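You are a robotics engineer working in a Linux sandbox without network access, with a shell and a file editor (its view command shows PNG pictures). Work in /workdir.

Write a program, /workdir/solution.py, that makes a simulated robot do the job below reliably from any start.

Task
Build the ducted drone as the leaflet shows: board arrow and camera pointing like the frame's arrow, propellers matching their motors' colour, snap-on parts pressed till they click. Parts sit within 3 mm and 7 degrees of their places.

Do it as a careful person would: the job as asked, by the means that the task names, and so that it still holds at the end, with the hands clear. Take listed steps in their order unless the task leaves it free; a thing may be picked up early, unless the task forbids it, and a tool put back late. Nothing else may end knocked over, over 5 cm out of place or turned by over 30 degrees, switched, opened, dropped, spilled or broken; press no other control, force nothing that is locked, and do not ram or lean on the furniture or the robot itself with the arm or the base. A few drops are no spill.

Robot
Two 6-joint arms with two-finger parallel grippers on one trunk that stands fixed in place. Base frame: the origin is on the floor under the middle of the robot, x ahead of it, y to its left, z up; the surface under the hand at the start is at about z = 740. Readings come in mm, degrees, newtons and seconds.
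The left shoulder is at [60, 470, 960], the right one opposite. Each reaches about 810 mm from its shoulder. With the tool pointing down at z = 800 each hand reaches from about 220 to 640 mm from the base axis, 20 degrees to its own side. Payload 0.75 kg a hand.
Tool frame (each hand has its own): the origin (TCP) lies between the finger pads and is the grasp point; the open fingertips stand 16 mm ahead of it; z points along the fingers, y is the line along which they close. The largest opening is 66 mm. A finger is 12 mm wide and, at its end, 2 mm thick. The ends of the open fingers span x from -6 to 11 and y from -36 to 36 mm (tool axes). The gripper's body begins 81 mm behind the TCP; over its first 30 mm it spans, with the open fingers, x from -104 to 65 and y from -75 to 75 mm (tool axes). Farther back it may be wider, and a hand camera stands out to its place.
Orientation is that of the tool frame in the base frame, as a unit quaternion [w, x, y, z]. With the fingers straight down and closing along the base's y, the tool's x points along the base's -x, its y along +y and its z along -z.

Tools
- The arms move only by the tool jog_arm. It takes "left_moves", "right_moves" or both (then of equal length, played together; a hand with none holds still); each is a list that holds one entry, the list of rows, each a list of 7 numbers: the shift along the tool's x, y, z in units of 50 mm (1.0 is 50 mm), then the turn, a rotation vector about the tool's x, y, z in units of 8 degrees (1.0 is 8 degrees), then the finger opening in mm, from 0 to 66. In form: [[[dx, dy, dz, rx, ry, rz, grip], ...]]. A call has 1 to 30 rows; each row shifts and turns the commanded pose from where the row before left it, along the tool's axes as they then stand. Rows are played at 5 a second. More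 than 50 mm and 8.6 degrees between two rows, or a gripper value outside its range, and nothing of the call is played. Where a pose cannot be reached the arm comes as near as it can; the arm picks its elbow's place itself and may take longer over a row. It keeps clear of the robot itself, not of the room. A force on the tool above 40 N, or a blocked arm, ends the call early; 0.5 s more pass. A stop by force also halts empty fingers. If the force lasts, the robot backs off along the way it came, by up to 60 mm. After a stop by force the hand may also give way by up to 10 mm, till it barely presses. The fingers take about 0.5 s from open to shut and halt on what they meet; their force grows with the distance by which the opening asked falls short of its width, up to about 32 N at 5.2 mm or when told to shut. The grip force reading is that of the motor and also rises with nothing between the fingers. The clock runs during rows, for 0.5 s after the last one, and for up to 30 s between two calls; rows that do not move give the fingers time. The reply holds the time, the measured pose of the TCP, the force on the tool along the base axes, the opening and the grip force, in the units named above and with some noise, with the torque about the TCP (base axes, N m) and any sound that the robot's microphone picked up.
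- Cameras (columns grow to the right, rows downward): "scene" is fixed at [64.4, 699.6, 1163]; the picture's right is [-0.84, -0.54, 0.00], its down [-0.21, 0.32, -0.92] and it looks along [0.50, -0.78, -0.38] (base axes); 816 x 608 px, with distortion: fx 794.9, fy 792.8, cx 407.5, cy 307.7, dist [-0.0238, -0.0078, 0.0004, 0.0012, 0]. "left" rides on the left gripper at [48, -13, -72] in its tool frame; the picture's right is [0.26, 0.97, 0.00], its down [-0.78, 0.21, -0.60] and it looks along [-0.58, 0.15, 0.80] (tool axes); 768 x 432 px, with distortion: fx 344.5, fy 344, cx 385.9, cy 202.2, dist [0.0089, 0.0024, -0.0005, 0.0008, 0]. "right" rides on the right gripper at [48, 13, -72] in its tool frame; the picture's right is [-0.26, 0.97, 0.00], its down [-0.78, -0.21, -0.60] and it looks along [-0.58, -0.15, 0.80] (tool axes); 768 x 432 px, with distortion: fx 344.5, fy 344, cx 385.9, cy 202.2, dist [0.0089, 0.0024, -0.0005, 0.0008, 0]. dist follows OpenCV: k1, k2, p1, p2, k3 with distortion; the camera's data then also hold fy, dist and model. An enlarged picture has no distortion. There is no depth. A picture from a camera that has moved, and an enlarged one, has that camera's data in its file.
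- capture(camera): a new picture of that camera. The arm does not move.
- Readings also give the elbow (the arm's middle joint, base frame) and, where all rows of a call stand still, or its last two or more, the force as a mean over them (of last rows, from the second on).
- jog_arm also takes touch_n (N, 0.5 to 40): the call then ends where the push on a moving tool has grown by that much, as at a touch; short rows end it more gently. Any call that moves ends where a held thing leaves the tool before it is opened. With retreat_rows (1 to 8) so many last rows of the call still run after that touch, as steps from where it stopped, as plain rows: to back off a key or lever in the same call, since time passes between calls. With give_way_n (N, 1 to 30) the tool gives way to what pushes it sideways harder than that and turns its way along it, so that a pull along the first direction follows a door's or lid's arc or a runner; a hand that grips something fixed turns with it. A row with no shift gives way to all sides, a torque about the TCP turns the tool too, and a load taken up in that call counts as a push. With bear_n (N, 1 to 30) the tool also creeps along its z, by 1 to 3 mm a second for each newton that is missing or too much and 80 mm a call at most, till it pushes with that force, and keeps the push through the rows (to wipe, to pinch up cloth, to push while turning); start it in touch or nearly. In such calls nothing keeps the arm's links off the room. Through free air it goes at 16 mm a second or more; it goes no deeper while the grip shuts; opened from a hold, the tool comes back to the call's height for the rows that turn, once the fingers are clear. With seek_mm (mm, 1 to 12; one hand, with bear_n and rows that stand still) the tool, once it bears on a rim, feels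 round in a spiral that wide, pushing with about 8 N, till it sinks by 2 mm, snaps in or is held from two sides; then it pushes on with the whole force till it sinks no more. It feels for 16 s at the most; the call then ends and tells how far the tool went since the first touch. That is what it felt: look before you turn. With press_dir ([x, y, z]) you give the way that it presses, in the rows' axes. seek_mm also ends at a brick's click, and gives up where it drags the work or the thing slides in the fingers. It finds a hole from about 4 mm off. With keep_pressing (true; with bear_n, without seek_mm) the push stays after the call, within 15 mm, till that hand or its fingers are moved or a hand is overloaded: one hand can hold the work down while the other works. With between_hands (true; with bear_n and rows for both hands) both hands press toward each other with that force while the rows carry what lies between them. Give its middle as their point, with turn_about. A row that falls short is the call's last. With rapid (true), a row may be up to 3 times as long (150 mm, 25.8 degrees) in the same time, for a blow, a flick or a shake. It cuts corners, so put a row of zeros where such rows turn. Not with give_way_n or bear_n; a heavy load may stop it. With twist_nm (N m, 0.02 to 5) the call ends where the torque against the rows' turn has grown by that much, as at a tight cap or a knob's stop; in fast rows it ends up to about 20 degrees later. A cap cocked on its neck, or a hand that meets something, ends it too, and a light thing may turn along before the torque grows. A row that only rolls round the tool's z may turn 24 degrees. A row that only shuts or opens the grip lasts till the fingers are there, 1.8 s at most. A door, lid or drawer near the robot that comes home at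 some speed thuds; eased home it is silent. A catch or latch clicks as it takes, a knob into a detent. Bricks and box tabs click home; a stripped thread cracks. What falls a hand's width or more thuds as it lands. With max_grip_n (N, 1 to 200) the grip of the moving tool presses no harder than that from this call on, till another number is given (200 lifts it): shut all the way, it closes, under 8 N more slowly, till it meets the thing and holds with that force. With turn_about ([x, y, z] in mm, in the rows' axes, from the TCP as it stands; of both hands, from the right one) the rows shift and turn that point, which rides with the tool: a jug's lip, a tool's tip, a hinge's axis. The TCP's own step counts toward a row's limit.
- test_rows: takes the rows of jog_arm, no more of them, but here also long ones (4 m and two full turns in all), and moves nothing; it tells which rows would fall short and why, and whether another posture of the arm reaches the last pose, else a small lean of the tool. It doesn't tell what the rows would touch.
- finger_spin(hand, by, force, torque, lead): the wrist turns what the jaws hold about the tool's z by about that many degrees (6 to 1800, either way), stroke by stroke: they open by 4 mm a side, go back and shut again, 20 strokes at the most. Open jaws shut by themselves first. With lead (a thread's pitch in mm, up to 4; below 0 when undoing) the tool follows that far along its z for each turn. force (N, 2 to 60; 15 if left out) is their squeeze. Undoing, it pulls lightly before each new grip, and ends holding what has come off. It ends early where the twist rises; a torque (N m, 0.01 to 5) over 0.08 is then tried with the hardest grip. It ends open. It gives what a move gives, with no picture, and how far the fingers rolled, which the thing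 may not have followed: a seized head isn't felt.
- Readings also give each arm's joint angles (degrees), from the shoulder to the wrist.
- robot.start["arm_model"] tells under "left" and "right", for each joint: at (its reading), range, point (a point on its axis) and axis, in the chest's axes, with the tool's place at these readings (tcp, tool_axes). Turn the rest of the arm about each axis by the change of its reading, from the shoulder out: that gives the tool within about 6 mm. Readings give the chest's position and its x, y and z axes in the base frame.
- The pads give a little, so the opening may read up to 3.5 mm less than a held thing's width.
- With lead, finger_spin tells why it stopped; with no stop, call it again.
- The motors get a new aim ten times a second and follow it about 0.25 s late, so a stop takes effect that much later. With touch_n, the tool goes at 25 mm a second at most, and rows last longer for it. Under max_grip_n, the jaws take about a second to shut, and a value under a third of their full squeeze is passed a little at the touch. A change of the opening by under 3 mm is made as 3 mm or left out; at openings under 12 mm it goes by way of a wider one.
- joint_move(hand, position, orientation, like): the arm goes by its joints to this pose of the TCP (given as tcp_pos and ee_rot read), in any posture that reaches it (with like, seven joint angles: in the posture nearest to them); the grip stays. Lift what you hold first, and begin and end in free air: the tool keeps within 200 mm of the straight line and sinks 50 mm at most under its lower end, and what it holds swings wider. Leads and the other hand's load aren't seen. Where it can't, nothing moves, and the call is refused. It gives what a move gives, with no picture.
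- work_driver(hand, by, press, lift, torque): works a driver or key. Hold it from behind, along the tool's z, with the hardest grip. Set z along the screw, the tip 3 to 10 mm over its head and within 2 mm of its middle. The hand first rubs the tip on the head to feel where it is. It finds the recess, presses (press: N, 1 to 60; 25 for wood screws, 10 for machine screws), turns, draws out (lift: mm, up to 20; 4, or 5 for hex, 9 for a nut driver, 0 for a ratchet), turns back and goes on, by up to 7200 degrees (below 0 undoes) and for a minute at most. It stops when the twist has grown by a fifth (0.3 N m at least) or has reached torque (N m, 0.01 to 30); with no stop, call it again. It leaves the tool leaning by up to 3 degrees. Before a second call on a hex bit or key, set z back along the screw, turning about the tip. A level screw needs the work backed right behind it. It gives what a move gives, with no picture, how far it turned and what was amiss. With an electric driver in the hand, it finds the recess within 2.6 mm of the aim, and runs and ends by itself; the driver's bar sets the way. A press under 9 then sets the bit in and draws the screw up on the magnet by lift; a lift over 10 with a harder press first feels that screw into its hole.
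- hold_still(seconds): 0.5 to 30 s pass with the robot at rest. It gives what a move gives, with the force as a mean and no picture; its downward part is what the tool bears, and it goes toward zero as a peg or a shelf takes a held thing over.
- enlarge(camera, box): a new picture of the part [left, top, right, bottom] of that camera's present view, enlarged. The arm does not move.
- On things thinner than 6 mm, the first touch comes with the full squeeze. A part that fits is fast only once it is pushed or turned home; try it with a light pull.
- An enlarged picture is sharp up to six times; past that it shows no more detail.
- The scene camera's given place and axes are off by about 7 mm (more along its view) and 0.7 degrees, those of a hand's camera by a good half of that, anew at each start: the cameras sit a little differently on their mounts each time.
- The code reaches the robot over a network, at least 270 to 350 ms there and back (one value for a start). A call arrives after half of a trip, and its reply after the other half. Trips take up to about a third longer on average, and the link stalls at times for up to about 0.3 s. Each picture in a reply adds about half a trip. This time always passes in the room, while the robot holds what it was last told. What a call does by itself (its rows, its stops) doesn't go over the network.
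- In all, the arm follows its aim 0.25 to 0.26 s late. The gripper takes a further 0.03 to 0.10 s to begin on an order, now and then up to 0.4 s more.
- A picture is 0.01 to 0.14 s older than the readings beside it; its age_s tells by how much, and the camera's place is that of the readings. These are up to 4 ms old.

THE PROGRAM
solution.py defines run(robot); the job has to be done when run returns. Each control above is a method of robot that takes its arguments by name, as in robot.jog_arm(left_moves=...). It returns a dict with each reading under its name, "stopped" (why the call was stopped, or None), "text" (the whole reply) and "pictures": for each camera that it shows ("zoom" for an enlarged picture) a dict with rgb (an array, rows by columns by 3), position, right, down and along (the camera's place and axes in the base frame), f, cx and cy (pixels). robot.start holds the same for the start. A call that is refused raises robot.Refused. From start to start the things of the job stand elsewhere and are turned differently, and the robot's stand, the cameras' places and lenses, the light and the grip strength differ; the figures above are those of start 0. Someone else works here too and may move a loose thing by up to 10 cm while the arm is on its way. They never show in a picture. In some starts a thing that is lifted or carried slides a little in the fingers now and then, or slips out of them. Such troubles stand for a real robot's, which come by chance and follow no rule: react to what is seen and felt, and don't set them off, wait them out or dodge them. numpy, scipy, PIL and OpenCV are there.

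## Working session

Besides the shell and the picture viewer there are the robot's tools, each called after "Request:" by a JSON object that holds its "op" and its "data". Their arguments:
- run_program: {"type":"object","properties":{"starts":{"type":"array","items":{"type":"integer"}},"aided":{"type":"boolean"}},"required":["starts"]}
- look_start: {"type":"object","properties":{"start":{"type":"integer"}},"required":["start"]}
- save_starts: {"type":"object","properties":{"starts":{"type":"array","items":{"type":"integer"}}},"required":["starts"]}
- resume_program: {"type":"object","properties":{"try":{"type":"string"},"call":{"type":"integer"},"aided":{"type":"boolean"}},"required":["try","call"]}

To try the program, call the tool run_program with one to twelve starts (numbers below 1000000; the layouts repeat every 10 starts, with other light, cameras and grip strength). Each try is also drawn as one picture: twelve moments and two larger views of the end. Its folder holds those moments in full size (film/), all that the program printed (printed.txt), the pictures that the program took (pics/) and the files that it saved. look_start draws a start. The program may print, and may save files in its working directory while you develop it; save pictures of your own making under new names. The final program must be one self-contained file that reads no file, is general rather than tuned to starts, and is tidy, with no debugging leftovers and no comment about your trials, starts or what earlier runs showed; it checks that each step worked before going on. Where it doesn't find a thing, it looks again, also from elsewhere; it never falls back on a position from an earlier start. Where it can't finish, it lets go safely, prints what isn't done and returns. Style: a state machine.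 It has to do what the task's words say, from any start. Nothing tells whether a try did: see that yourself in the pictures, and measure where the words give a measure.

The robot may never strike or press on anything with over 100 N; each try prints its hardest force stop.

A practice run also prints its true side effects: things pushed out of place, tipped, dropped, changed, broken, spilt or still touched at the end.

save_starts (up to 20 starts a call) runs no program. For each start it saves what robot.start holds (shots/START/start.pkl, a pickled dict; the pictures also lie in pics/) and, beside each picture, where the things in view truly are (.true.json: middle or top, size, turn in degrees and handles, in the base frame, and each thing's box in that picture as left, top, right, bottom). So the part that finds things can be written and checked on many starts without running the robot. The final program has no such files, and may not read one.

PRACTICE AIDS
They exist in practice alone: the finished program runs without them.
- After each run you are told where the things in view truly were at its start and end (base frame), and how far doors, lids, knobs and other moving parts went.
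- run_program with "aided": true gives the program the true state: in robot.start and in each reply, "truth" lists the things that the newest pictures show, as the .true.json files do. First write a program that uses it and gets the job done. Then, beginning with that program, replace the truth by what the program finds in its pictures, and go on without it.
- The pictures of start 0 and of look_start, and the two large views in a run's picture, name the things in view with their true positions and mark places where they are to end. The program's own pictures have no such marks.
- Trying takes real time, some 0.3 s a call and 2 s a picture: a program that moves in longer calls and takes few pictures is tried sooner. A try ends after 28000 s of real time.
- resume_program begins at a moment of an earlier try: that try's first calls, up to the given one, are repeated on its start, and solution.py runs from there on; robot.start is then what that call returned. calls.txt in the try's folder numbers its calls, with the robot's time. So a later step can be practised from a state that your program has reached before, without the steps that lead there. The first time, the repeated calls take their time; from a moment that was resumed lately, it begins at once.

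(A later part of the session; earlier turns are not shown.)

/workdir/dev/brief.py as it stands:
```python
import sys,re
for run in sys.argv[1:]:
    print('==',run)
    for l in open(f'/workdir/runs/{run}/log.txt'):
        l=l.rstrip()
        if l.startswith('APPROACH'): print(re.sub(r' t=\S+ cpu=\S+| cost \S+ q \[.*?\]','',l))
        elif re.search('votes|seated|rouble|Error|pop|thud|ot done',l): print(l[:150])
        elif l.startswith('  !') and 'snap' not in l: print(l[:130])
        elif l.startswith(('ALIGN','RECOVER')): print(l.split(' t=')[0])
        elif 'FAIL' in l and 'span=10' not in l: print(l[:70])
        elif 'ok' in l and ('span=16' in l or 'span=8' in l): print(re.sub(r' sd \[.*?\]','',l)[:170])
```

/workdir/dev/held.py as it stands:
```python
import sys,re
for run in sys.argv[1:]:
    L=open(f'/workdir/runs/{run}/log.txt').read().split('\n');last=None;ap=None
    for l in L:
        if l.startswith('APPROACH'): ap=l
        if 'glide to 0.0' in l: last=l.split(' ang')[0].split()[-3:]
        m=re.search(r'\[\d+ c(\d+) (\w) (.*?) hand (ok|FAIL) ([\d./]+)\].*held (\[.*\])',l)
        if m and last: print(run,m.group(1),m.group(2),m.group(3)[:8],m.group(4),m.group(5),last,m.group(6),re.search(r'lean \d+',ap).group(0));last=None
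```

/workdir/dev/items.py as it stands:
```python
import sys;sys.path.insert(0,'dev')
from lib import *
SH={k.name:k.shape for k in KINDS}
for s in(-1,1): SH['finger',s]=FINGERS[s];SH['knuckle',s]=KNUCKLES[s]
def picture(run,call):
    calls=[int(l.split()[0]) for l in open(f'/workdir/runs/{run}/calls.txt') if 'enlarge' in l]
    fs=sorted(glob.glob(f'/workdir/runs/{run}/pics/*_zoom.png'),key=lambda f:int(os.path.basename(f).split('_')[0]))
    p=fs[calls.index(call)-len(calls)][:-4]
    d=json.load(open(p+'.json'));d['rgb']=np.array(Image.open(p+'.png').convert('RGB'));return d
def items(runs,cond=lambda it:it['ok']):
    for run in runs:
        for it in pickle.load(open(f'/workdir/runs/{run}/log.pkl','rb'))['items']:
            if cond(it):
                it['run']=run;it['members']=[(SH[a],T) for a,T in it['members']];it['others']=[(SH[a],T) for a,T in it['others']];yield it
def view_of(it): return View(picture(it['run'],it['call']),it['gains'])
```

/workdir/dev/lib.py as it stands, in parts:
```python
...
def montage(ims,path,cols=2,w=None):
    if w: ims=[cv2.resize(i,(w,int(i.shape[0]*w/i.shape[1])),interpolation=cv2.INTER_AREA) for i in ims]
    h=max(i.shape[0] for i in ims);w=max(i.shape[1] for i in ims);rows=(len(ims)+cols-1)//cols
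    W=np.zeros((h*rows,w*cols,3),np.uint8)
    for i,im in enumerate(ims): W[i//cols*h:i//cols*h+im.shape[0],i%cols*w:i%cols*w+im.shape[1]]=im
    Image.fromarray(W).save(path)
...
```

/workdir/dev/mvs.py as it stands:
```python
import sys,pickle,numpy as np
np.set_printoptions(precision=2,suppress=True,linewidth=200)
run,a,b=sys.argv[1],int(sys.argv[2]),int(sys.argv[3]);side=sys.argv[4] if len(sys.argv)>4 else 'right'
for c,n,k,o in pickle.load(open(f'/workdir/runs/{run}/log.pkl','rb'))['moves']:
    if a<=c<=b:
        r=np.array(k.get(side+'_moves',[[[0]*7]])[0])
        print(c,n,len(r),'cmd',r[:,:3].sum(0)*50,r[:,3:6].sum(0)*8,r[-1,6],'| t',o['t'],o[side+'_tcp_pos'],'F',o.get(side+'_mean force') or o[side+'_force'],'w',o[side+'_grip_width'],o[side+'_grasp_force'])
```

```bash
cd /workdir && python3 dev/mvs.py 017_start10 110 117; python3 dev/mvs.py 017_start10 373 385; echo; python3 dev/mvs.py 017_start11 416 421; python3 dev/mvs.py 017_start11 610 615; python3 dev/held.py 017_start10 017_start11 | cut -c1-150; ls runs/017_start10/film
```

```text
110 jog_arm 2 cmd [-0.38  0.06  2.07] [0. 0. 0.] 59.5 | t 152.2 [529.4, -90.4, 761.7] F [-13.4, -11.7, 4.9] w 59.8 0.1
111 jog_arm 2 cmd [-0.28  0.06  2.05] [0. 0. 0.] 59.5 | t 153.3 [530.3, -90.4, 759.2] F [-16.2, -13.3, 4.2] w 59.8 0.1
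112 jog_arm 4 cmd [0. 0. 0.] [0. 0. 0.] 0.0 | t 155.1 [530.8, -90.3, 759.4] F [-10.86, -8.59, 3.49] w 47.3 32.8
113 jog_arm 2 cmd [ -7.16   4.67 -25.98] [-1.18 -1.4  -0.01] 0.0 | t 156.4 [529.7, -91.0, 761.6] F [6.4, 4.8, -9.1] w 47.3 32.2
114 jog_arm 12 cmd [133.76 -37.47 -25.97] [ -5.     1.66 -37.91] 0.0 | t 159.4 [416.7, -170.1, 788.3] F [1.8, 1.1, -0.1] w 0.0 25.4
115 jog_arm 4 cmd [0. 0. 0.] [0. 0. 0.] 10.0 | t 161.3 [416.7, -170.1, 788.3] F [-1.56, -1.12, 0.19] w 9.9 0.1
116 jog_arm 6 cmd [-10.3   -0.18 -55.87] [ 0.03 -2.11  0.  ] 10.0 | t 163.2 [416.3, -170.7, 836.7] F [9.1, 7.6, -5.9] w 9.9 0.0
117 joint_move 1 cmd [0 0 0] [0 0 0] 0 | t 164.3 [416.2, -170.8, 837.0] F [2.4, 1.3, -5.1] w 9.9 0.1
373 jog_arm 2 cmd [-0.28 -0.2   2.01] [0. 0. 0.] 37.1 | t 529.7 [621.5, -284.4, 758.9] F [-4.7, -1.7, 3.3] w 36.7 0.0
374 jog_arm 4 cmd [0. 0. 0.] [0. 0. 0.] 0.0 | t 531.5 [622.2, -285.1, 758.6] F [-19.39, -6.28, 3.8] w 25.8 33.3
375 jog_arm 7 cmd [ -7.48   2.48 -63.91] [-0.35 -1.82 -0.08] 0.0 | t 533.8 [621.5, -285.3, 800.8] F [5.6, 3.1, -6.4] w 25.8 32.9
376 jog_arm 20 cmd [222.9  216.59   5.25] [ -1.3    2.2  -38.22] 0.0 | t 538.6 [343.2, -151.6, 811.8] F [1.74, 2.08, -0.82] w 25.8 32.7
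377 jog_arm 9 cmd [ 0.93  0.93 -0.86] [-0.15 -0.18 -0.13] 0.0 | t 541.2 [341.4, -149.4, 811.8] F [3.37, 4.19, 0.85] w 25.8 32.3
380 jog_arm 9 cmd [-0.26 -2.12  2.31] [ 0.22 -0.02 -0.1 ] 0.0 | t 545.3 [342.8, -149.7, 811.4] F [1.65, 2.81, 2.82] w 25.8 33.5
381 jog_arm 2 cmd [ 0.83 -0.58  1.98] [0. 0. 0.] 0.0 | t 546.5 [342.7, -151.1, 809.7] F [1.9, 2.6, 3.6] w 25.8 33.5
382 jog_arm 2 cmd [ 0.5  -0.19  1.99] [0. 0. 0.] 0.0 | t 547.7 [343.1, -150.8, 809.4] F [1.1, 0.3, 4.7] w 25.8 33.3
383 jog_arm 2 cmd [ 0.81 -0.22  1.98] [0. 0. 0.] 0.0 | t 549.5 [343.1, -151.6, 807.1] F [-1.8, -2.3, 1.0] w 0.0 25.6
384 jog_arm 4 cmd [0. 0. 0.] [0. 0. 0.] 10.0 | t 551.3 [343.3, -151.8, 807.1] F [1.24, 0.78, -0.01] w 9.9 0.0
385 jog_arm 6 cmd [ -7.61   0.67 -55.11] [-0.12 -2.08  0.11] 10.0 | t 553.3 [344.4, -150.7, 852.7] F [0.9, 0.9, -7.2] w 9.9 0.0

416 jog_arm 2 cmd [-0.89  0.24  2.01] [0. 0. 0.] 37.1 | t 589.0 [600.4, -266.7, 756.7] F [-20.8, -7.0, 3.3] w 36.8 0.0
417 jog_arm 4 cmd [0. 0. 0.] [0. 0. 0.] 0.0 | t 590.9 [600.5, -266.6, 756.6] F [-16.7, -6.21, 3.43] w 25.8 33.0
418 jog_arm 6 cmd [ -2.13   2.83 -65.72] [-0.33 -1.62  0.23] 0.0 | t 592.9 [597.5, -267.9, 802.0] F [3.2, 0.9, -8.1] w 25.8 33.4
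419 jog_arm 19 cmd [216.82 186.72   5.45] [ -0.63   2.06 -39.53] 0.0 | t 595.4 [498.8, -225.4, 810.1] F [6.7, 4.4, 0.2] w 0.0 26.1
420 jog_arm 4 cmd [0. 0. 0.] [0. 0. 0.] 10.0 | t 597.7 [499.2, -225.1, 809.9] F [5.91, 3.87, 0.5] w 9.9 0.1
421 jog_arm 7 cmd [ -7.35   1.57 -59.77] [-0.57 -2.47  0.02] 10.0 | t 600.0 [500.9, -224.5, 858.1] F [1.8, 0.9, -6.3] w 9.9 0.0
610 jog_arm 2 cmd [0.73 0.03 1.94] [0. 0. 0.] 37.1 | t 877.5 [321.8, -2.6, 757.3] F [1.6, 2.1, 4.6] w 36.8 0.0
611 jog_arm 4 cmd [0. 0. 0.] [0. 0. 0.] 0.0 | t 879.4 [321.8, -2.8, 757.0] F [3.54, 5.98, 5.76] w 25.8 32.6
612 jog_arm 7 cmd [ -7.81  -1.15 -64.35] [-0.08 -1.94 -0.14] 0.0 | t 881.6 [320.6, -4.1, 800.8] F [1.4, 2.5, -7.6] w 25.8 33.3
613 jog_arm 17 cmd [  37.47 -244.96    6.49] [ 0.63  2.15 19.71] 0.0 | t 884.3 [412.0, -93.3, 809.5] F [-4.7, -5.7, -1.1] w 0.0 25.7
614 jog_arm 4 cmd [0. 0. 0.] [0. 0. 0.] 10.0 | t 886.5 [411.9, -93.5, 809.7] F [-5.31, -5.87, -0.44] w 9.9 0.0
615 jog_arm 7 cmd [ -6.74  -0.98 -61.17] [ 0.12 -2.28  0.02] 10.0 | t 888.8 [413.8, -91.0, 857.9] F [2.1, 2.4, -7.8] w 9.9 0.0
017_start10 73 r duct ok 0.51 ['3.8(0.9,0.2)', '1.6(0.4,0.7)', '-0.2(0.4,0.1)'] [-0.33 -0.07 -0.64  0.01  0.25  0.  ] lean 0
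017_start10 150 r flight b ok 0.65 ['3.6(-0.4,-0.4)', '2.1(0.4,-0.4)', '0.5(0.7,-0.1)'] [-0.61  0.06  1.54 -0.21  0.13  0.02] lean 0
017_start10 212 r canopy ok 0.54 ['4.2(-0.1,0.2)', '1.1(0.8,-0.2)', '-0.5(-0.2,-0.4)'] [-0.1  -0.12 -0.55  0.01  0.13 -0.08] lean 15
017_start10 256 r canopy ok 0.56 ['3.8(0.5,-0.5)', '2.6(0.1,-0.7)', '0.7(0.3,0.4)'] [-0.34 -0.08  0.26  0.22 -0.17  0.2 ] lean 0
017_start10 314 r duct ok 0.59 ['3.7(-0.1,-0.9)', '1.9(0.2,-0.4)', '-0.1(0.1,-0.4)'] [-0.59 -0.02 -0.27 -0.07  0.2  -0.22] lean 0
017_start10 378 r duct ok 0.55 ['3.8(-1.4,-0.1)', '2.5(-0.5,-0.2)', '0.5(-0.4,-0.0)'] [ 0.84  0.09  2.61 -0.23  0.23  0.06] lean 0
017_start11 83 r duct ok 0.65 ['3.5(-1.1,0.1)', '1.7(-0.8,-0.2)', '-0.2(-0.3,-0.3)'] [-0.17 -0.01 -0.76  0.36  0.07 -0.13] lean 0
017_start11 129 r frame ok 0.75 ['4.1(-0.0,-0.0)', '1.5(0.2,-0.2)', '-0.2(-0.2,-0.2)'] [-0.38 -0.   -0.32  0.2   0.09  0.35] lean 28
017_start11 190 r frame ok 0.71 ['3.6(0.3,0.1)', '1.8(-0.0,0.4)', '-1.4(0.2,-0.6)'] [-1.06 -0.   -1.69  0.19  0.35  0.  ] lean 0
017_start11 239 r flight b ok 0.68 ['3.5(0.9,0.6)', '1.3(0.6,0.4)', '-0.7(0.4,0.2)'] [-0.43  0.   -1.04 -0.13 -0.39 -0.42] lean 0
017_start11 300 r canopy ok 0.57 ['3.5(0.3,0.3)', '1.2(-0.0,0.1)', '0.4(-0.3,0.1)'] [ 0.15 -0.07  0.22  0.08  0.    0.3 ] lean 0
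017_start11 358 r duct ok 0.64 ['3.4(0.1,0.1)', '1.8(0.2,0.0)', '-0.2(0.6,0.1)'] [-0.79 -0.01 -0.68 -0.28 -0.28  0.01] lean 0
017_start11 454 r duct ok 0.66 ['2.8(0.2,-0.1)', '1.2(-0.3,-0.4)', '-1.2(0.7,0.1)'] [-1.1  -0.   -1.73  0.05  0.3  -0.05] lean 0
017_start11 499 r duct ok 0.55 ['3.5(-0.3,-0.3)', '0.7(0.5,-0.6)', '-1.1(1.0,0.4)'] [-1.2  -0.03 -1.36  0.19 -0.07 -0.03] lean 0
017_start11 568 l duct ok 0.50 ['3.6(0.1,-0.6)', '1.6(0.4,-0.7)', '-0.1(-0.1,-0.4)'] [-0.18  0.09 -0.4  -0.31  0.72 -0.27] lean 0
00_0s.png
01_26s.png
02_52s.png
03_91s.png
04_114s.png
05_145s.png
06_188s.png
07_234s.png
08_294s.png
09_405s.png
10_501s.png
11_620s.png
```

```bash
cd /workdir && python3 - <<'E'
import sys;sys.path.insert(0,'dev')
from items import *
ims=[]
for run,c0 in (('017_start10',383),('017_start11',613)):
    calls=[int(l.split()[0]) for l in open(f'/workdir/runs/{run}/calls.txt') if 'enlarge' in l]
    for c in [c for c in calls if c>c0][:2]: ims.append(picture(run,c)['rgb'])
montage(ims,'/tmp/a.png',2)
E
```

```text
(no output)
```

View /tmp/a.png

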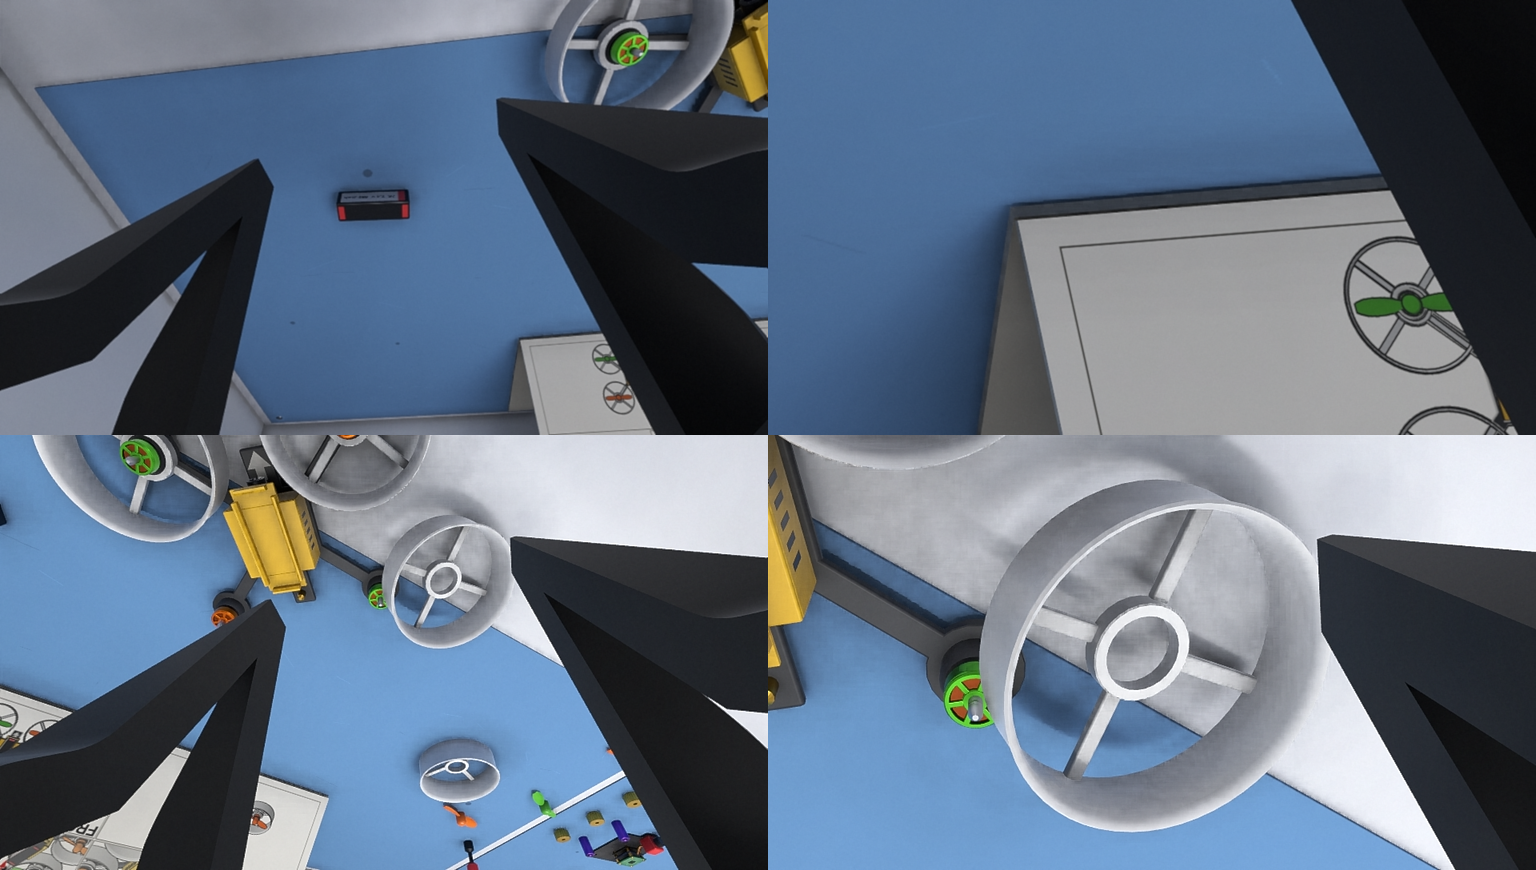

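```bash
cd /workdir && python3 dev/brief.py 017_start14 | tail -12; for s in 15 16; do awk '/^SURVEY/{n++} n==1' runs/017_start$s/log.txt | grep '^  \[' | cut -c1-75; done; python3 dev/brief.py 017_start12 017_start13 017_start17 | grep -v "APPROACH.*seat" | grep -v "table FAIL" | cut -c1-140
```

```text
  [80 c377 r duct table FAIL 0.21/0.19/0.16] n=1263 span=16 step [ 8.0
APPROACH c387 right duct at [ 664.   -284.67] roll -73 lean 0 -> [ 560. -280.]
  [87 c390 r duct table FAIL 0.11] n=1569 span=0.0 step [-0.11  0.7  -
  [88 c391 r duct table ok 0.74/0.74/0.60] n=1274 span=16 step [-4.96  8.36  0.88] [-0.15 -0.45 -7.04] m=4
APPROACH c447 right duct at [ 560.4  -281.12] roll 31 lean 0 -> seat
ALIGN c476
   seated duct True [ -0.48   0.17  -0.79  -0.2    0.27 -90.53]
Trouble: no grip was found
RECOVER c511
Trouble: no grip was found
RECOVER c513
Trouble: no grip was found
  [1 c9 r duct table ok 0.44/0.38/0.30] n=1133 span=10 step [-0.65 -0.28  1
  [2 c10 r antenna table FAIL 0.07] n=320 span=10 step [-0.28 -1.5  -2.37] 
  [3 c11 r antenna table FAIL 0.08] n=319 span=10 step [ 0.72 -0.52 -3.69] 
  [4 c12 r battery table ok 0.90/0.90/0.19] n=651 span=10 step [-1.    0.57
  [5 c13 r flight board table FAIL 0.09/0.08/0.06] n=708 span=10 step [-2.2
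  [6 c14 r duct table ok 0.79/0.79/0.64] n=1027 span=10 step [-5.81  0.28  
  [7 c15 r canopy table ok 0.66/0.63/0.16] n=980 span=10 step [-3.62  0.3  
  [8 c18 r duct table FAIL 0.12/0.09/0.11] n=1395 span=10 step [ 4.06 -0.13
  [9 c19 r frame table ok 0.61/0.70/0.69] n=2262 span=10 step [-2.24 -0.84 
  [10 c20 r duct table FAIL 0.09/0.09/0.08] n=1188 span=10 step [-1.57 -2.1
  [11 c21 r duct table FAIL 0.11/0.10/0.11] n=1152 span=10 step [-3.73 -4.2
  [12 c22 r orange propeller table FAIL 0.03/0.03/0.02] n=126 span=10 step 
  [13 c23 r duct table FAIL 0.09/0.09/0.09] n=1143 span=10 step [ 3.18  1.0
  [14 c24 r green propeller table FAIL 0.10/0.09/0.02] n=79 span=10 step [-
  [15 c25 r duct table FAIL 0.14/0.14/0.13] n=1138 span=10 step [ 0.72  3.5
  [16 c26 r duct table FAIL 0.15/0.13/0.13] n=1144 span=10 step [ 5.69  5.5
  [17 c29 r orange propeller table FAIL 0.07/0.11/0.09] n=173 span=10 step 
  [18 c30 r duct table FAIL 0.08/0.07/0.08] n=960 span=10 step [-6.54 -6.59
  [19 c31 r duct table FAIL 0.06/0.06/0.06] n=1089 span=10 step [ 0.5   6.7
  [20 c32 r flight board table FAIL 0.25/0.25/0.25] n=557 span=10 step [ 1.
  [21 c33 r duct table ok 0.75/0.62/0.61] n=1151 span=10 step [-0.31 -2.03 
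  [22 c34 r green propeller table FAIL 0.09/0.07/0.04] n=114 span=10 step [
  [23 c35 r orange propeller table ok 0.79/0.78/0.23] n=207 span=10 step [-
  [24 c36 r duct table FAIL 0.15/0.17/0.16] n=774 span=10 step [ 1.52 -0.48
  [25 c40 l duct table ok 0.73/0.56/0.56] n=1591 span=10 step [ 0.83  0.44 
  [26 c41 l green propeller table ok 0.82/0.82/0.18] n=404 span=10 step [-1
  [27 c42 l orange propeller table FAIL 0.12/0.13/0.10] n=107 span=10 step 
  [28 c43 l green propeller table ok 0.75/0.75/0.21] n=417 span=10 step [ 1
  [29 c44 l flight board table FAIL 0.14/0.11/0.11] n=513 span=10 step [-7.
  [30 c45 l antenna table ok 0.81] n=399 span=10 step [ 7.17  3.71 -3.51] [
  [31 c46 l flight board table FAIL 0.19/0.15/0.14] n=397 span=10 step [ 4.
  [32 c47 l flight board table FAIL 0.03/0.04/0.03] n=566 span=10 step [ 1.
  [33 c48 l orange propeller table FAIL 0.17/0.15/0.16] n=119 span=10 step 
  [34 c49 l orange propeller table FAIL 0.19/0.20/0.20] n=200 span=10 step 
  [35 c52 l flight board table FAIL 0.14/0.12/0.10] n=31 span=10 step [2.65
  [36 c53 l flight board table FAIL 0.15/0.13/0.15] n=479 span=10 step [ 5.
  [37 c56 l orange propeller table ok 0.93/0.92/0.24] n=95 span=10 step [  
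  [38 c57 l flight board table FAIL 0.05/0.05/0.05] n=440 span=10 step [-5.
  [39 c58 l flight board table FAIL 0.10/0.12/0.04] n=434 span=10 step [-3.
  [40 c61 l flight board table FAIL 0.04/0.04/0.04] n=919 span=10 step [-8.
  [1 c9 r antenna table FAIL 0.10] n=332 span=10 step [3.38 1.1  0.03] [-0.
  [2 c10 r duct table ok 0.68/0.69/0.69] n=451 span=10 step [ 1.92  0.73 -2
  [3 c11 r battery table ok 0.88/0.88/0.18] n=641 span=10 step [ 0.48 -0.69
  [4 c12 r flight board table FAIL 0.07/0.08/0.11] n=714 span=10 step [ 2.2
  [5 c13 r canopy table ok 0.37/0.47/0.52] n=931 span=10 step [-0.08  1.55 
  [6 c14 r duct table ok 0.72/0.72/0.62] n=1210 span=10 step [ 0.51  0.02 -
  [7 c17 r antenna table FAIL 0.08] n=378 span=10 step [0.22 2.92 0.03] [-0
  [8 c18 r green propeller table FAIL 0.17/0.15/0.06] n=216 span=10 step [-
  [9 c19 r duct table FAIL 0.07/0.07/0.07] n=1179 span=10 step [-3.76  3.87
  [10 c20 r frame table ok 0.66/0.60/0.60] n=1382 span=10 step [-0.87 -0.39
  [11 c21 r orange propeller table FAIL 0.02/0.04/0.02] n=117 span=10 step 
  [12 c22 r duct table FAIL 0.10/0.10/0.10] n=1102 span=10 step [7.35 3.71 
  [13 c23 r duct table FAIL 0.14/0.15/0.15] n=969 span=10 step [6.86 2.48 0
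  [14 c24 r duct table FAIL 0.15/0.14/0.14] n=1008 span=10 step [5.27 4.29 
  [15 c27 r green propeller table FAIL 0.07/0.04/0.04] n=117 span=10 step [
  [16 c28 r orange propeller table FAIL 0.04/0.03/0.05] n=190 span=10 step 
  [17 c29 r duct table FAIL 0.06/0.06/0.06] n=1299 span=10 step [-0.97  2.1
  [18 c30 r green propeller table FAIL 0.15/0.09/0.06] n=83 span=10 step [ 
  [19 c31 r duct table FAIL 0.06/0.06/0.05] n=613 span=10 step [ 5.59 -0.8 
  [20 c32 r flight board table FAIL 0.12/0.13/0.16] n=333 span=10 step [ 3.
  [21 c33 r duct table ok 0.68/0.59/0.59] n=1129 span=10 step [-1.3  -0.2  
  [22 c34 r duct table FAIL 0.15/0.12/0.12] n=1084 span=10 step [ 9.46 -2.9
  [23 c38 l duct table ok 0.81/0.62/0.63] n=1711 span=10 step [-0.42 -0.53 
  [24 c39 l green propeller table ok 0.84/0.85/0.27] n=218 span=10 step [0.
  [25 c40 l green propeller table ok 0.82/0.82/0.13] n=400 span=10 step [ 1
  [26 c41 l orange propeller table ok 0.84/0.84/0.83] n=297 span=10 step [ 
  [27 c42 l orange propeller table FAIL 0.27/0.37/0.21] n=51 span=10 step [
  [28 c45 l flight board table FAIL 0.15/0.16/0.06] n=485 span=10 step [ 3.
  [29 c46 l antenna table ok 0.79] n=264 span=10 step [ 9.07 -1.72 -5.24] [
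  [30 c47 l flight board table FAIL 0.07/0.06/0.08] n=978 span=10 step [ 2.
  [31 c48 l flight board table FAIL 0.05/0.05/0.03] n=350 span=10 step [ 0.
  [32 c51 l flight board table FAIL 0.06/0.09/0.09] n=467 span=10 step [ -3
  [33 c52 l orange propeller table FAIL 0.19/0.18/0.14] n=267 span=10 step 
  [34 c53 l orange propeller table FAIL 0.21/0.19/0.18] n=211 span=10 step 
  [35 c56 l flight board table FAIL 0.02/0.02/0.03] n=410 span=10 step [3.0
  [36 c57 l orange propeller table FAIL 0.21/0.20/0.16] n=238 span=10 step 
== 017_start12
APPROACH c47 right duct at [ 363.41 -217.09] roll -22 lean 0 -> [ 340. -340.]
APPROACH c55 right duct at [ 322.33 -169.34] roll -13 lean 0 -> [ 340. -340.]
   votes frame [   0.   3833.28  494.24 3806.48]
APPROACH c98 right frame at [ 545.66 -113.96] roll 41 lean 8 -> [ 410. -175.]
   votes flight board [ 0.   46.63 88.54 57.64]
ALIGN c172
   seated flight board False [-0.49  0.44 -0.18 -0.02  0.02 -0.09]
APPROACH c203 right duct at [ 628.28 -303.93] roll -74 lean 0 -> [ 560. -280.]
  [58 c246 r canopy table ok 0.67/0.59/0.27] n=935 span=16 step [-4.06 -2.26  0.15] [-0.05  0.03 -0.47] m=0
   votes canopy [ 0.   16.63]
ALIGN c274
   seated canopy True [-0.2   0.1  -0.25  0.21  0.36 -0.01]
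ALIGN c337
   seated duct True [  0.01   0.02  -0.16   0.21  -0.04 179.82]
ALIGN c400
ALIGN c420
   seated duct True [  0.06  -0.16  -0.1    0.33   0.64 179.84]
ALIGN c482
   seated duct True [ -0.14  -0.09  -0.06   0.07  -0.03 179.79]
APPROACH c520 left duct at [642.64  99.78] roll 59 lean 22 -> [320.   0.]
  [96 c525 l duct table ok 0.78/0.26/0.52] n=1236 span=16 step [14.44 -5.54  0.11] [-0.25 -0.12  0.31] m=3
APPROACH c525 left duct at [656.32  94.1 ] roll -72 lean 22 -> [320.   0.]
  [102 c579 r duct table ok 0.52/0.40/0.39] n=986 span=16 step [-13.65   2.71   0.28] [-0.01  0.08 -0.39] m=3
ALIGN c604
ALIGN c623
   seated duct True [-0.05 -0.07  0.05 -0.01 -0.06 89.69]
APPROACH c659 left green propeller at [461.67 218.97] roll 34 lean 0 -> [320.   0.]
  [119 c705 r green propeller table ok 0.75/0.74/0.72] n=177 span=16 step [-12.77   2.47  -0.39] [ 0.19  0.01 -0.41] m=3
ALIGN c731
   seated green propeller True [-0.14 -0.09  0.4   0.04  0.26 -0.47]
APPROACH c761 left orange propeller at [461.44 126.19] roll 37 lean 0 -> [320.   0.]
  [132 c809 r orange propeller table ok 0.69/0.69/0.17] n=179 span=16 step [-12.78   2.47  -0.08] [ 0.12 -0.14  9.82] m=4
ALIGN c837
   seated orange propeller True [-0.02  0.04  0.07  0.1   0.16 -0.46]
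APPROACH c867 left orange propeller at [586.87 213.12] roll 52 lean 0 -> [320.   0.]
  [141 c872 l orange propeller table ok 0.92/0.92/0.91] n=213 span=16 step [16.95 -4.6   0.43] [0.14 0.03 9.34] m=6
APPROACH c872 left orange propeller at [603.83 208.41] roll 53 lean 8 -> [320.   0.]
  [147 c919 r orange propeller table ok 0.67/0.67/0.19] n=167 span=16 step [-12.64   1.96   0.12] [ 0.06 -0.16 -0.19] m=3
Trouble: the fingers did not get down round the orange propeller
RECOVER c934
ALIGN c964
ALIGN c983
ALIGN c1003
   seated orange propeller True [-0.1  -0.04  0.44 -0.31 -0.1  -0.17]
APPROACH c1036 left green propeller at [678.93 220.94] roll -139 lean 33 -> [320.   0.]
  [170 c1085 r green propeller table ok 0.77/0.77/0.77] n=168 span=16 step [-13.58   1.9   -0.33] [ 0.22 -0.06 -0.04] m=3
ALIGN c1111
   seated green propeller True [-0.15 -0.23  0.74 -0.36  0.33  0.09]
ALIGN c1174
   seated battery True [   1.46   -0.1     1.61    5.02   -0.99 -179.24]
APPROACH c1204 left antenna at [557.63 139.56] roll -5 lean 8 -> [320.   0.]
  [187 c1209 l antenna table ok 0.82/0.80/0.82] n=297 span=16 step [15.93 -4.22 -1.71] [-0.08 -0.34 -0.75] m=5
  [192 c1256 r antenna table ok 0.47/0.47/0.48] n=278 span=16 step [-12.88   1.62  -0.68] [0.17 0.06 0.57] m=3
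ALIGN c1285
ALIGN c1301
   seated antenna True [-0.65 -0.05 -1.6   0.26  0.12 88.9 ]
== 017_start13
APPROACH c48 right duct at [ 404.4 -172.9] roll 12 lean 0 -> [ 340. -340.]
  [33 c53 r duct table ok 0.80/0.63/0.80] n=1159 span=16 step [-8.18  2.29  0.15] [ 0.13  0.12 -0.11] m=1
  [38 c97 r frame table ok 0.75/0.19/0.10] n=2092 span=16 step [-10.98   5.1   -0.22] [0.48 0.58 1.5 ] m=4
   votes frame [   0.   3144.29  476.04 3163.2 ]
APPROACH c98 right frame at [575.77 -64.01] roll -31 lean 28 -> [ 410. -175.]
  [44 c146 r flight board table ok 0.79/0.79/0.79] n=919 span=16 step [ 0.17 -4.01 -0.17] [ 0.02  0.19 12.55] m=3
   votes flight board [ 0.   54.05 87.03 58.25]
ALIGN c174
   seated flight board False [-0.41  0.53  0.01 -0.16  0.12  0.01]
  [55 c207 r canopy table ok 0.65/0.58/0.15] n=923 span=16 step [-0.47  4.75 -0.46] [-0.04  0.07  2.71] m=1
   votes canopy [ 0.   14.13]
   votes canopy [ 0.   10.64]
   votes canopy [ 0.   20.49]
ALIGN c241
   seated canopy True [-0.1   0.14 -0.01  0.15  0.15 -0.02]
ALIGN c300
   seated duct True [ -0.07   0.01  -0.03   0.04  -0.1  179.46]
  [75 c339 r duct table ok 0.85/0.85/0.63] n=1305 span=16 step [-5.27  3.26 -0.09] [-0.04  0.03 -7.3 ] m=1
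ALIGN c374
ALIGN c396
   seated duct True [   0.09   -0.18   -0.03   -0.23   -0.66 -179.74]
APPROACH c430 left duct at [390.35  66.74] roll 40 lean 0 -> [320.   0.]
  [92 c480 r duct table ok 0.55/0.23/0.15] n=1274 span=16 step [16.81 -2.78  0.94] [-0.03 -0.16 -3.17] m=5
ALIGN c505
   seated duct True [-0.09 -0.12 -0.09  0.12 -0.08 89.94]
APPROACH c542 left duct at [651.92  82.84] roll -76 lean 22 -> [320.   0.]
APPROACH c550 left duct at [625.68 102.23] roll 65 lean 15 -> [320.   0.]
  [108 c600 r duct table ok 0.55/0.40/0.42] n=1195 span=16 step [15.34 -2.93  0.8 ] [ 0.   -0.11 -2.17] m=4
ALIGN c625
   seated duct True [-0.11  0.07 -0.32 -0.33  0.03  0.03]
APPROACH c663 left green propeller at [571.87 249.45] roll 82 lean 0 -> [320.   0.]
  [121 c718 r green propeller table ok 0.75/0.13/0.09] n=227 span=16 step [15.82 -3.46  0.38] [ 0.18 -0.01 -2.12] m=4
ALIGN c743
   seated green propeller True [  -0.17   -0.04    0.02   -0.34    0.04 -179.92]
APPROACH c775 left orange propeller at [447.58 166.54] roll 67 lean 0 -> [320.   0.]
  [134 c825 r orange propeller table ok 0.67/0.67/0.10] n=209 span=16 step [15.62 -3.13  0.05] [  0.18  -0.05 -12.08] m=6
ALIGN c850
   seated orange propeller True [  -0.06    0.02    0.35   -0.49   -0.59 -179.86]
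APPROACH c882 left orange propeller at [637.78 223.62] roll 60 lean 28 -> [320.   0.]
  [147 c941 r orange propeller table ok 0.67/0.66/0.10] n=217 span=16 step [15.82 -3.22  0.05] [ 0.13 -0.19 -1.47] m=4
ALIGN c967
  !c995 None ['heard: pop']
   seated orange propeller False [-0.06 -0.12  1.4  -0.42  0.14 -0.31]
   seated orange propeller True [-0.05 -0.18  0.46 -0.44  0.2  -0.29]
APPROACH c1033 left green propeller at [554.91 132.75] roll 46 lean 8 -> [320.   0.]
APPROACH c1041 left green propeller at [527.01 144.56] roll 41 lean 0 -> [320.   0.]
  [167 c1099 r green propeller table ok 0.73/0.72/0.73] n=199 span=16 step [14.55 -3.25  0.4 ] [ 0.28 -0.    8.5 ] m=5
ALIGN c1124
   seated green propeller True [-0.12 -0.06  0.25  0.04  0.19 -0.22]
ALIGN c1185
   seated battery True [  0.69   0.15   0.44  -3.35  -1.32 179.81]
APPROACH c1213 left antenna at [705.05 214.66] roll 7 lean 33 -> [320.   0.]
ALIGN c1300
   seated antenna True [ -0.4    0.12  -0.95   0.28   0.   120.53]
== 017_start17
APPROACH c41 right duct at [ 419.26 -258.08] roll -33 lean 0 -> [ 440. -350.]
   votes frame [   0.   3451.    452.61 3433.01]
APPROACH c87 right frame at [ 588.11 -112.42] roll 20 lean 15 -> [ 410. -175.]
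   votes flight board [ 0.   49.39 83.93 55.37]
ALIGN c162
ALIGN c182
   seated flight board False [-0.44  0.56 -0.12 -0.16  0.15  0.06]
   votes canopy [ 0.   21.52]
APPROACH c217 right canopy at [ 644.3  -359.88] roll 5 lean 8 -> [ 530. -310.]
ALIGN c295
   seated canopy True [-0.19 -0.03 -0.03  0.11  0.4  -0.  ]
ALIGN c356
   seated duct True [ -0.06  -0.03  -0.22   0.24  -0.07 179.94]
APPROACH c391 right duct at [ 627.04 -272.15] roll -14 lean 0 -> [ 560. -270.]
ALIGN c466
   seated duct True [  0.13  -0.12  -0.04  -0.37  -0.21 -90.03]
APPROACH c501 left duct at [504.66  62.82] roll -15 lean 0 -> [320.   0.]
  [82 c506 l duct table ok 0.81/0.81/0.59] n=1093 span=16 step [-4.29  2.35 -0.65] [-0.16  0.03  3.1 ] m=1
ALIGN c578
   seated duct True [ -0.06   0.05   0.14   0.15  -0.15 179.86]
APPROACH c614 left duct at [645.25  52.98] roll -81 lean 28 -> [320.   0.]
  [95 c619 l duct table ok 0.80/0.79/0.59] n=1188 span=16 step [-8.37  8.27 -0.15] [-0.6   0.32 -2.69] m=4
ALIGN c691
   seated duct True [-0.18 -0.12  0.05 -0.23  0.38 90.31]
APPROACH c731 left green propeller at [498.   198.05] roll 78 lean 0 -> [320.   0.]
  [108 c736 l green propeller table ok 0.84/0.83/0.18] n=202 span=16 step [ 3.75 -2.74 -0.81] [-0.04 -0.05 -0.77] m=1
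ALIGN c807
   seated green propeller True [ -0.05   0.07   0.     0.35   0.04 179.98]
APPROACH c840 left orange propeller at [422.23 240.43] roll 76 lean 0 -> [320.   0.]
ALIGN c915
   seated orange propeller True [ -0.11   0.08   0.48   0.67   0.57 179.88]
APPROACH c946 left orange propeller at [618.15 246.09] roll 43 lean 8 -> [320.   0.]
ALIGN c1021
   seated orange propeller True [-0.23 -0.12  0.77 -0.45  0.18  0.2 ]
APPROACH c1054 left green propeller at [548.77 261.83] roll 53 lean 0 -> [320.   0.]
  [145 c1059 l green propeller table ok 0.83/0.83/0.83] n=208 span=16 step [ 5.04 -2.85 -0.7 ] [ -0.01  -0.02 -11.02] m=3
ALIGN c1134
   seated green propeller True [-0.81 -1.34  2.95 -1.53  2.23 -0.62]
   seated green propeller True [ 0.18  0.25  1.07 -0.05 -0.17  0.09]
ALIGN c1237
   seated battery True [ 0.71  0.04  0.81  0.81 -1.82 -0.03]
APPROACH c1267 left antenna at [663.07 168.79] roll 2 lean 28 -> [320.   0.]
  [171 c1272 l antenna table ok 0.81/0.81/0.82] n=305 span=16 step [-6.23  8.65 -1.93] [-0.34 -0.28  1.33] m=4
ALIGN c1346
   seated antenna True [-0.3  -0.03 -0.43  0.25  0.18 59.55]
```

```bash
cd /workdir && cat > /tmp/t.py <<'E'
import sys;sys.path.insert(0,'dev')
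from items import *
run='017_start16';ims=[]
for l in open(f'runs/{run}/calls.txt'):
    if 'enlarge' in l and int(l.split()[0])<75:
        p=picture(run,int(l.split()[0]))
        if p['f']<400: ims.append(p['rgb'])
print(len(ims));montage(ims[2:14],'/tmp/a.png',3,512)
E
python3 /tmp/t.py; python3 dev/mvs.py 017_start13 989 997; ls runs/017_start14/state_5*
```

```text
14
989 jog_arm 2 cmd [-0.01 -0.02  2.  ] [0. 0. 0.] 0.0 | t 1435.9 [485.4, -182.3, 781.3] F [-1.7, -1.0, 7.7] w 11.2 33.1
990 jog_arm 2 cmd [-0.01 -0.02  2.  ] [0. 0. 0.] 0.0 | t 1437.0 [485.6, -182.2, 781.0] F [-4.7, -2.8, 9.6] w 11.2 33.0
991 jog_arm 2 cmd [-0.01 -0.02  2.  ] [0. 0. 0.] 0.0 | t 1438.2 [485.7, -182.0, 780.6] F [-0.2, 0.0, 13.6] w 11.2 33.2
992 jog_arm 4 cmd [ 0.08 -3.13  5.14] [ 0.71  0.02 -0.02] 0.0 | t 1439.9 [485.9, -181.9, 780.3] F [-2.69, -1.92, 17.12] w 11.2 32.9
993 jog_arm 4 cmd [ 0.08 -3.12  5.14] [ 0.71  0.02 -0.02] 0.0 | t 1441.5 [486.1, -181.9, 780.0] F [-0.08, 0.56, 21.85] w 11.2 33.6
994 jog_arm 6 cmd [ -1.3   12.63 -27.43] [-3.11 -0.05 -0.05] 0.0 | t 1443.5 [486.0, -182.0, 780.6] F [2.65, 2.0, -2.48] w 11.2 33.2
995 jog_arm 4 cmd [0. 0. 0.] [0. 0. 0.] 24.9 | t 1445.4 [487.0, -182.1, 780.9] F [6.1, 4.35, -2.14] w 25.0 0.0
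996 jog_arm 6 cmd [ -1.23   2.13 -48.39] [-0.75 -0.1   0.1 ] 24.9 | t 1447.4 [485.3, -183.5, 820.7] F [1.6, 0.9, -7.4] w 25.0 0.1
997 jog_arm 4 cmd [0. 0. 0.] [0. 0. 0.] 66.0 | t 1449.2 [485.9, -183.4, 822.1] F [0.86, 0.63, -6.78] w 65.9 0.1
runs/017_start14/state_504.pkl
runs/017_start14/state_509.pkl
runs/017_start14/state_511.pkl
runs/017_start14/state_513.pkl
runs/017_start14/state_515.pkl
runs/017_start14/state_53.pkl
```

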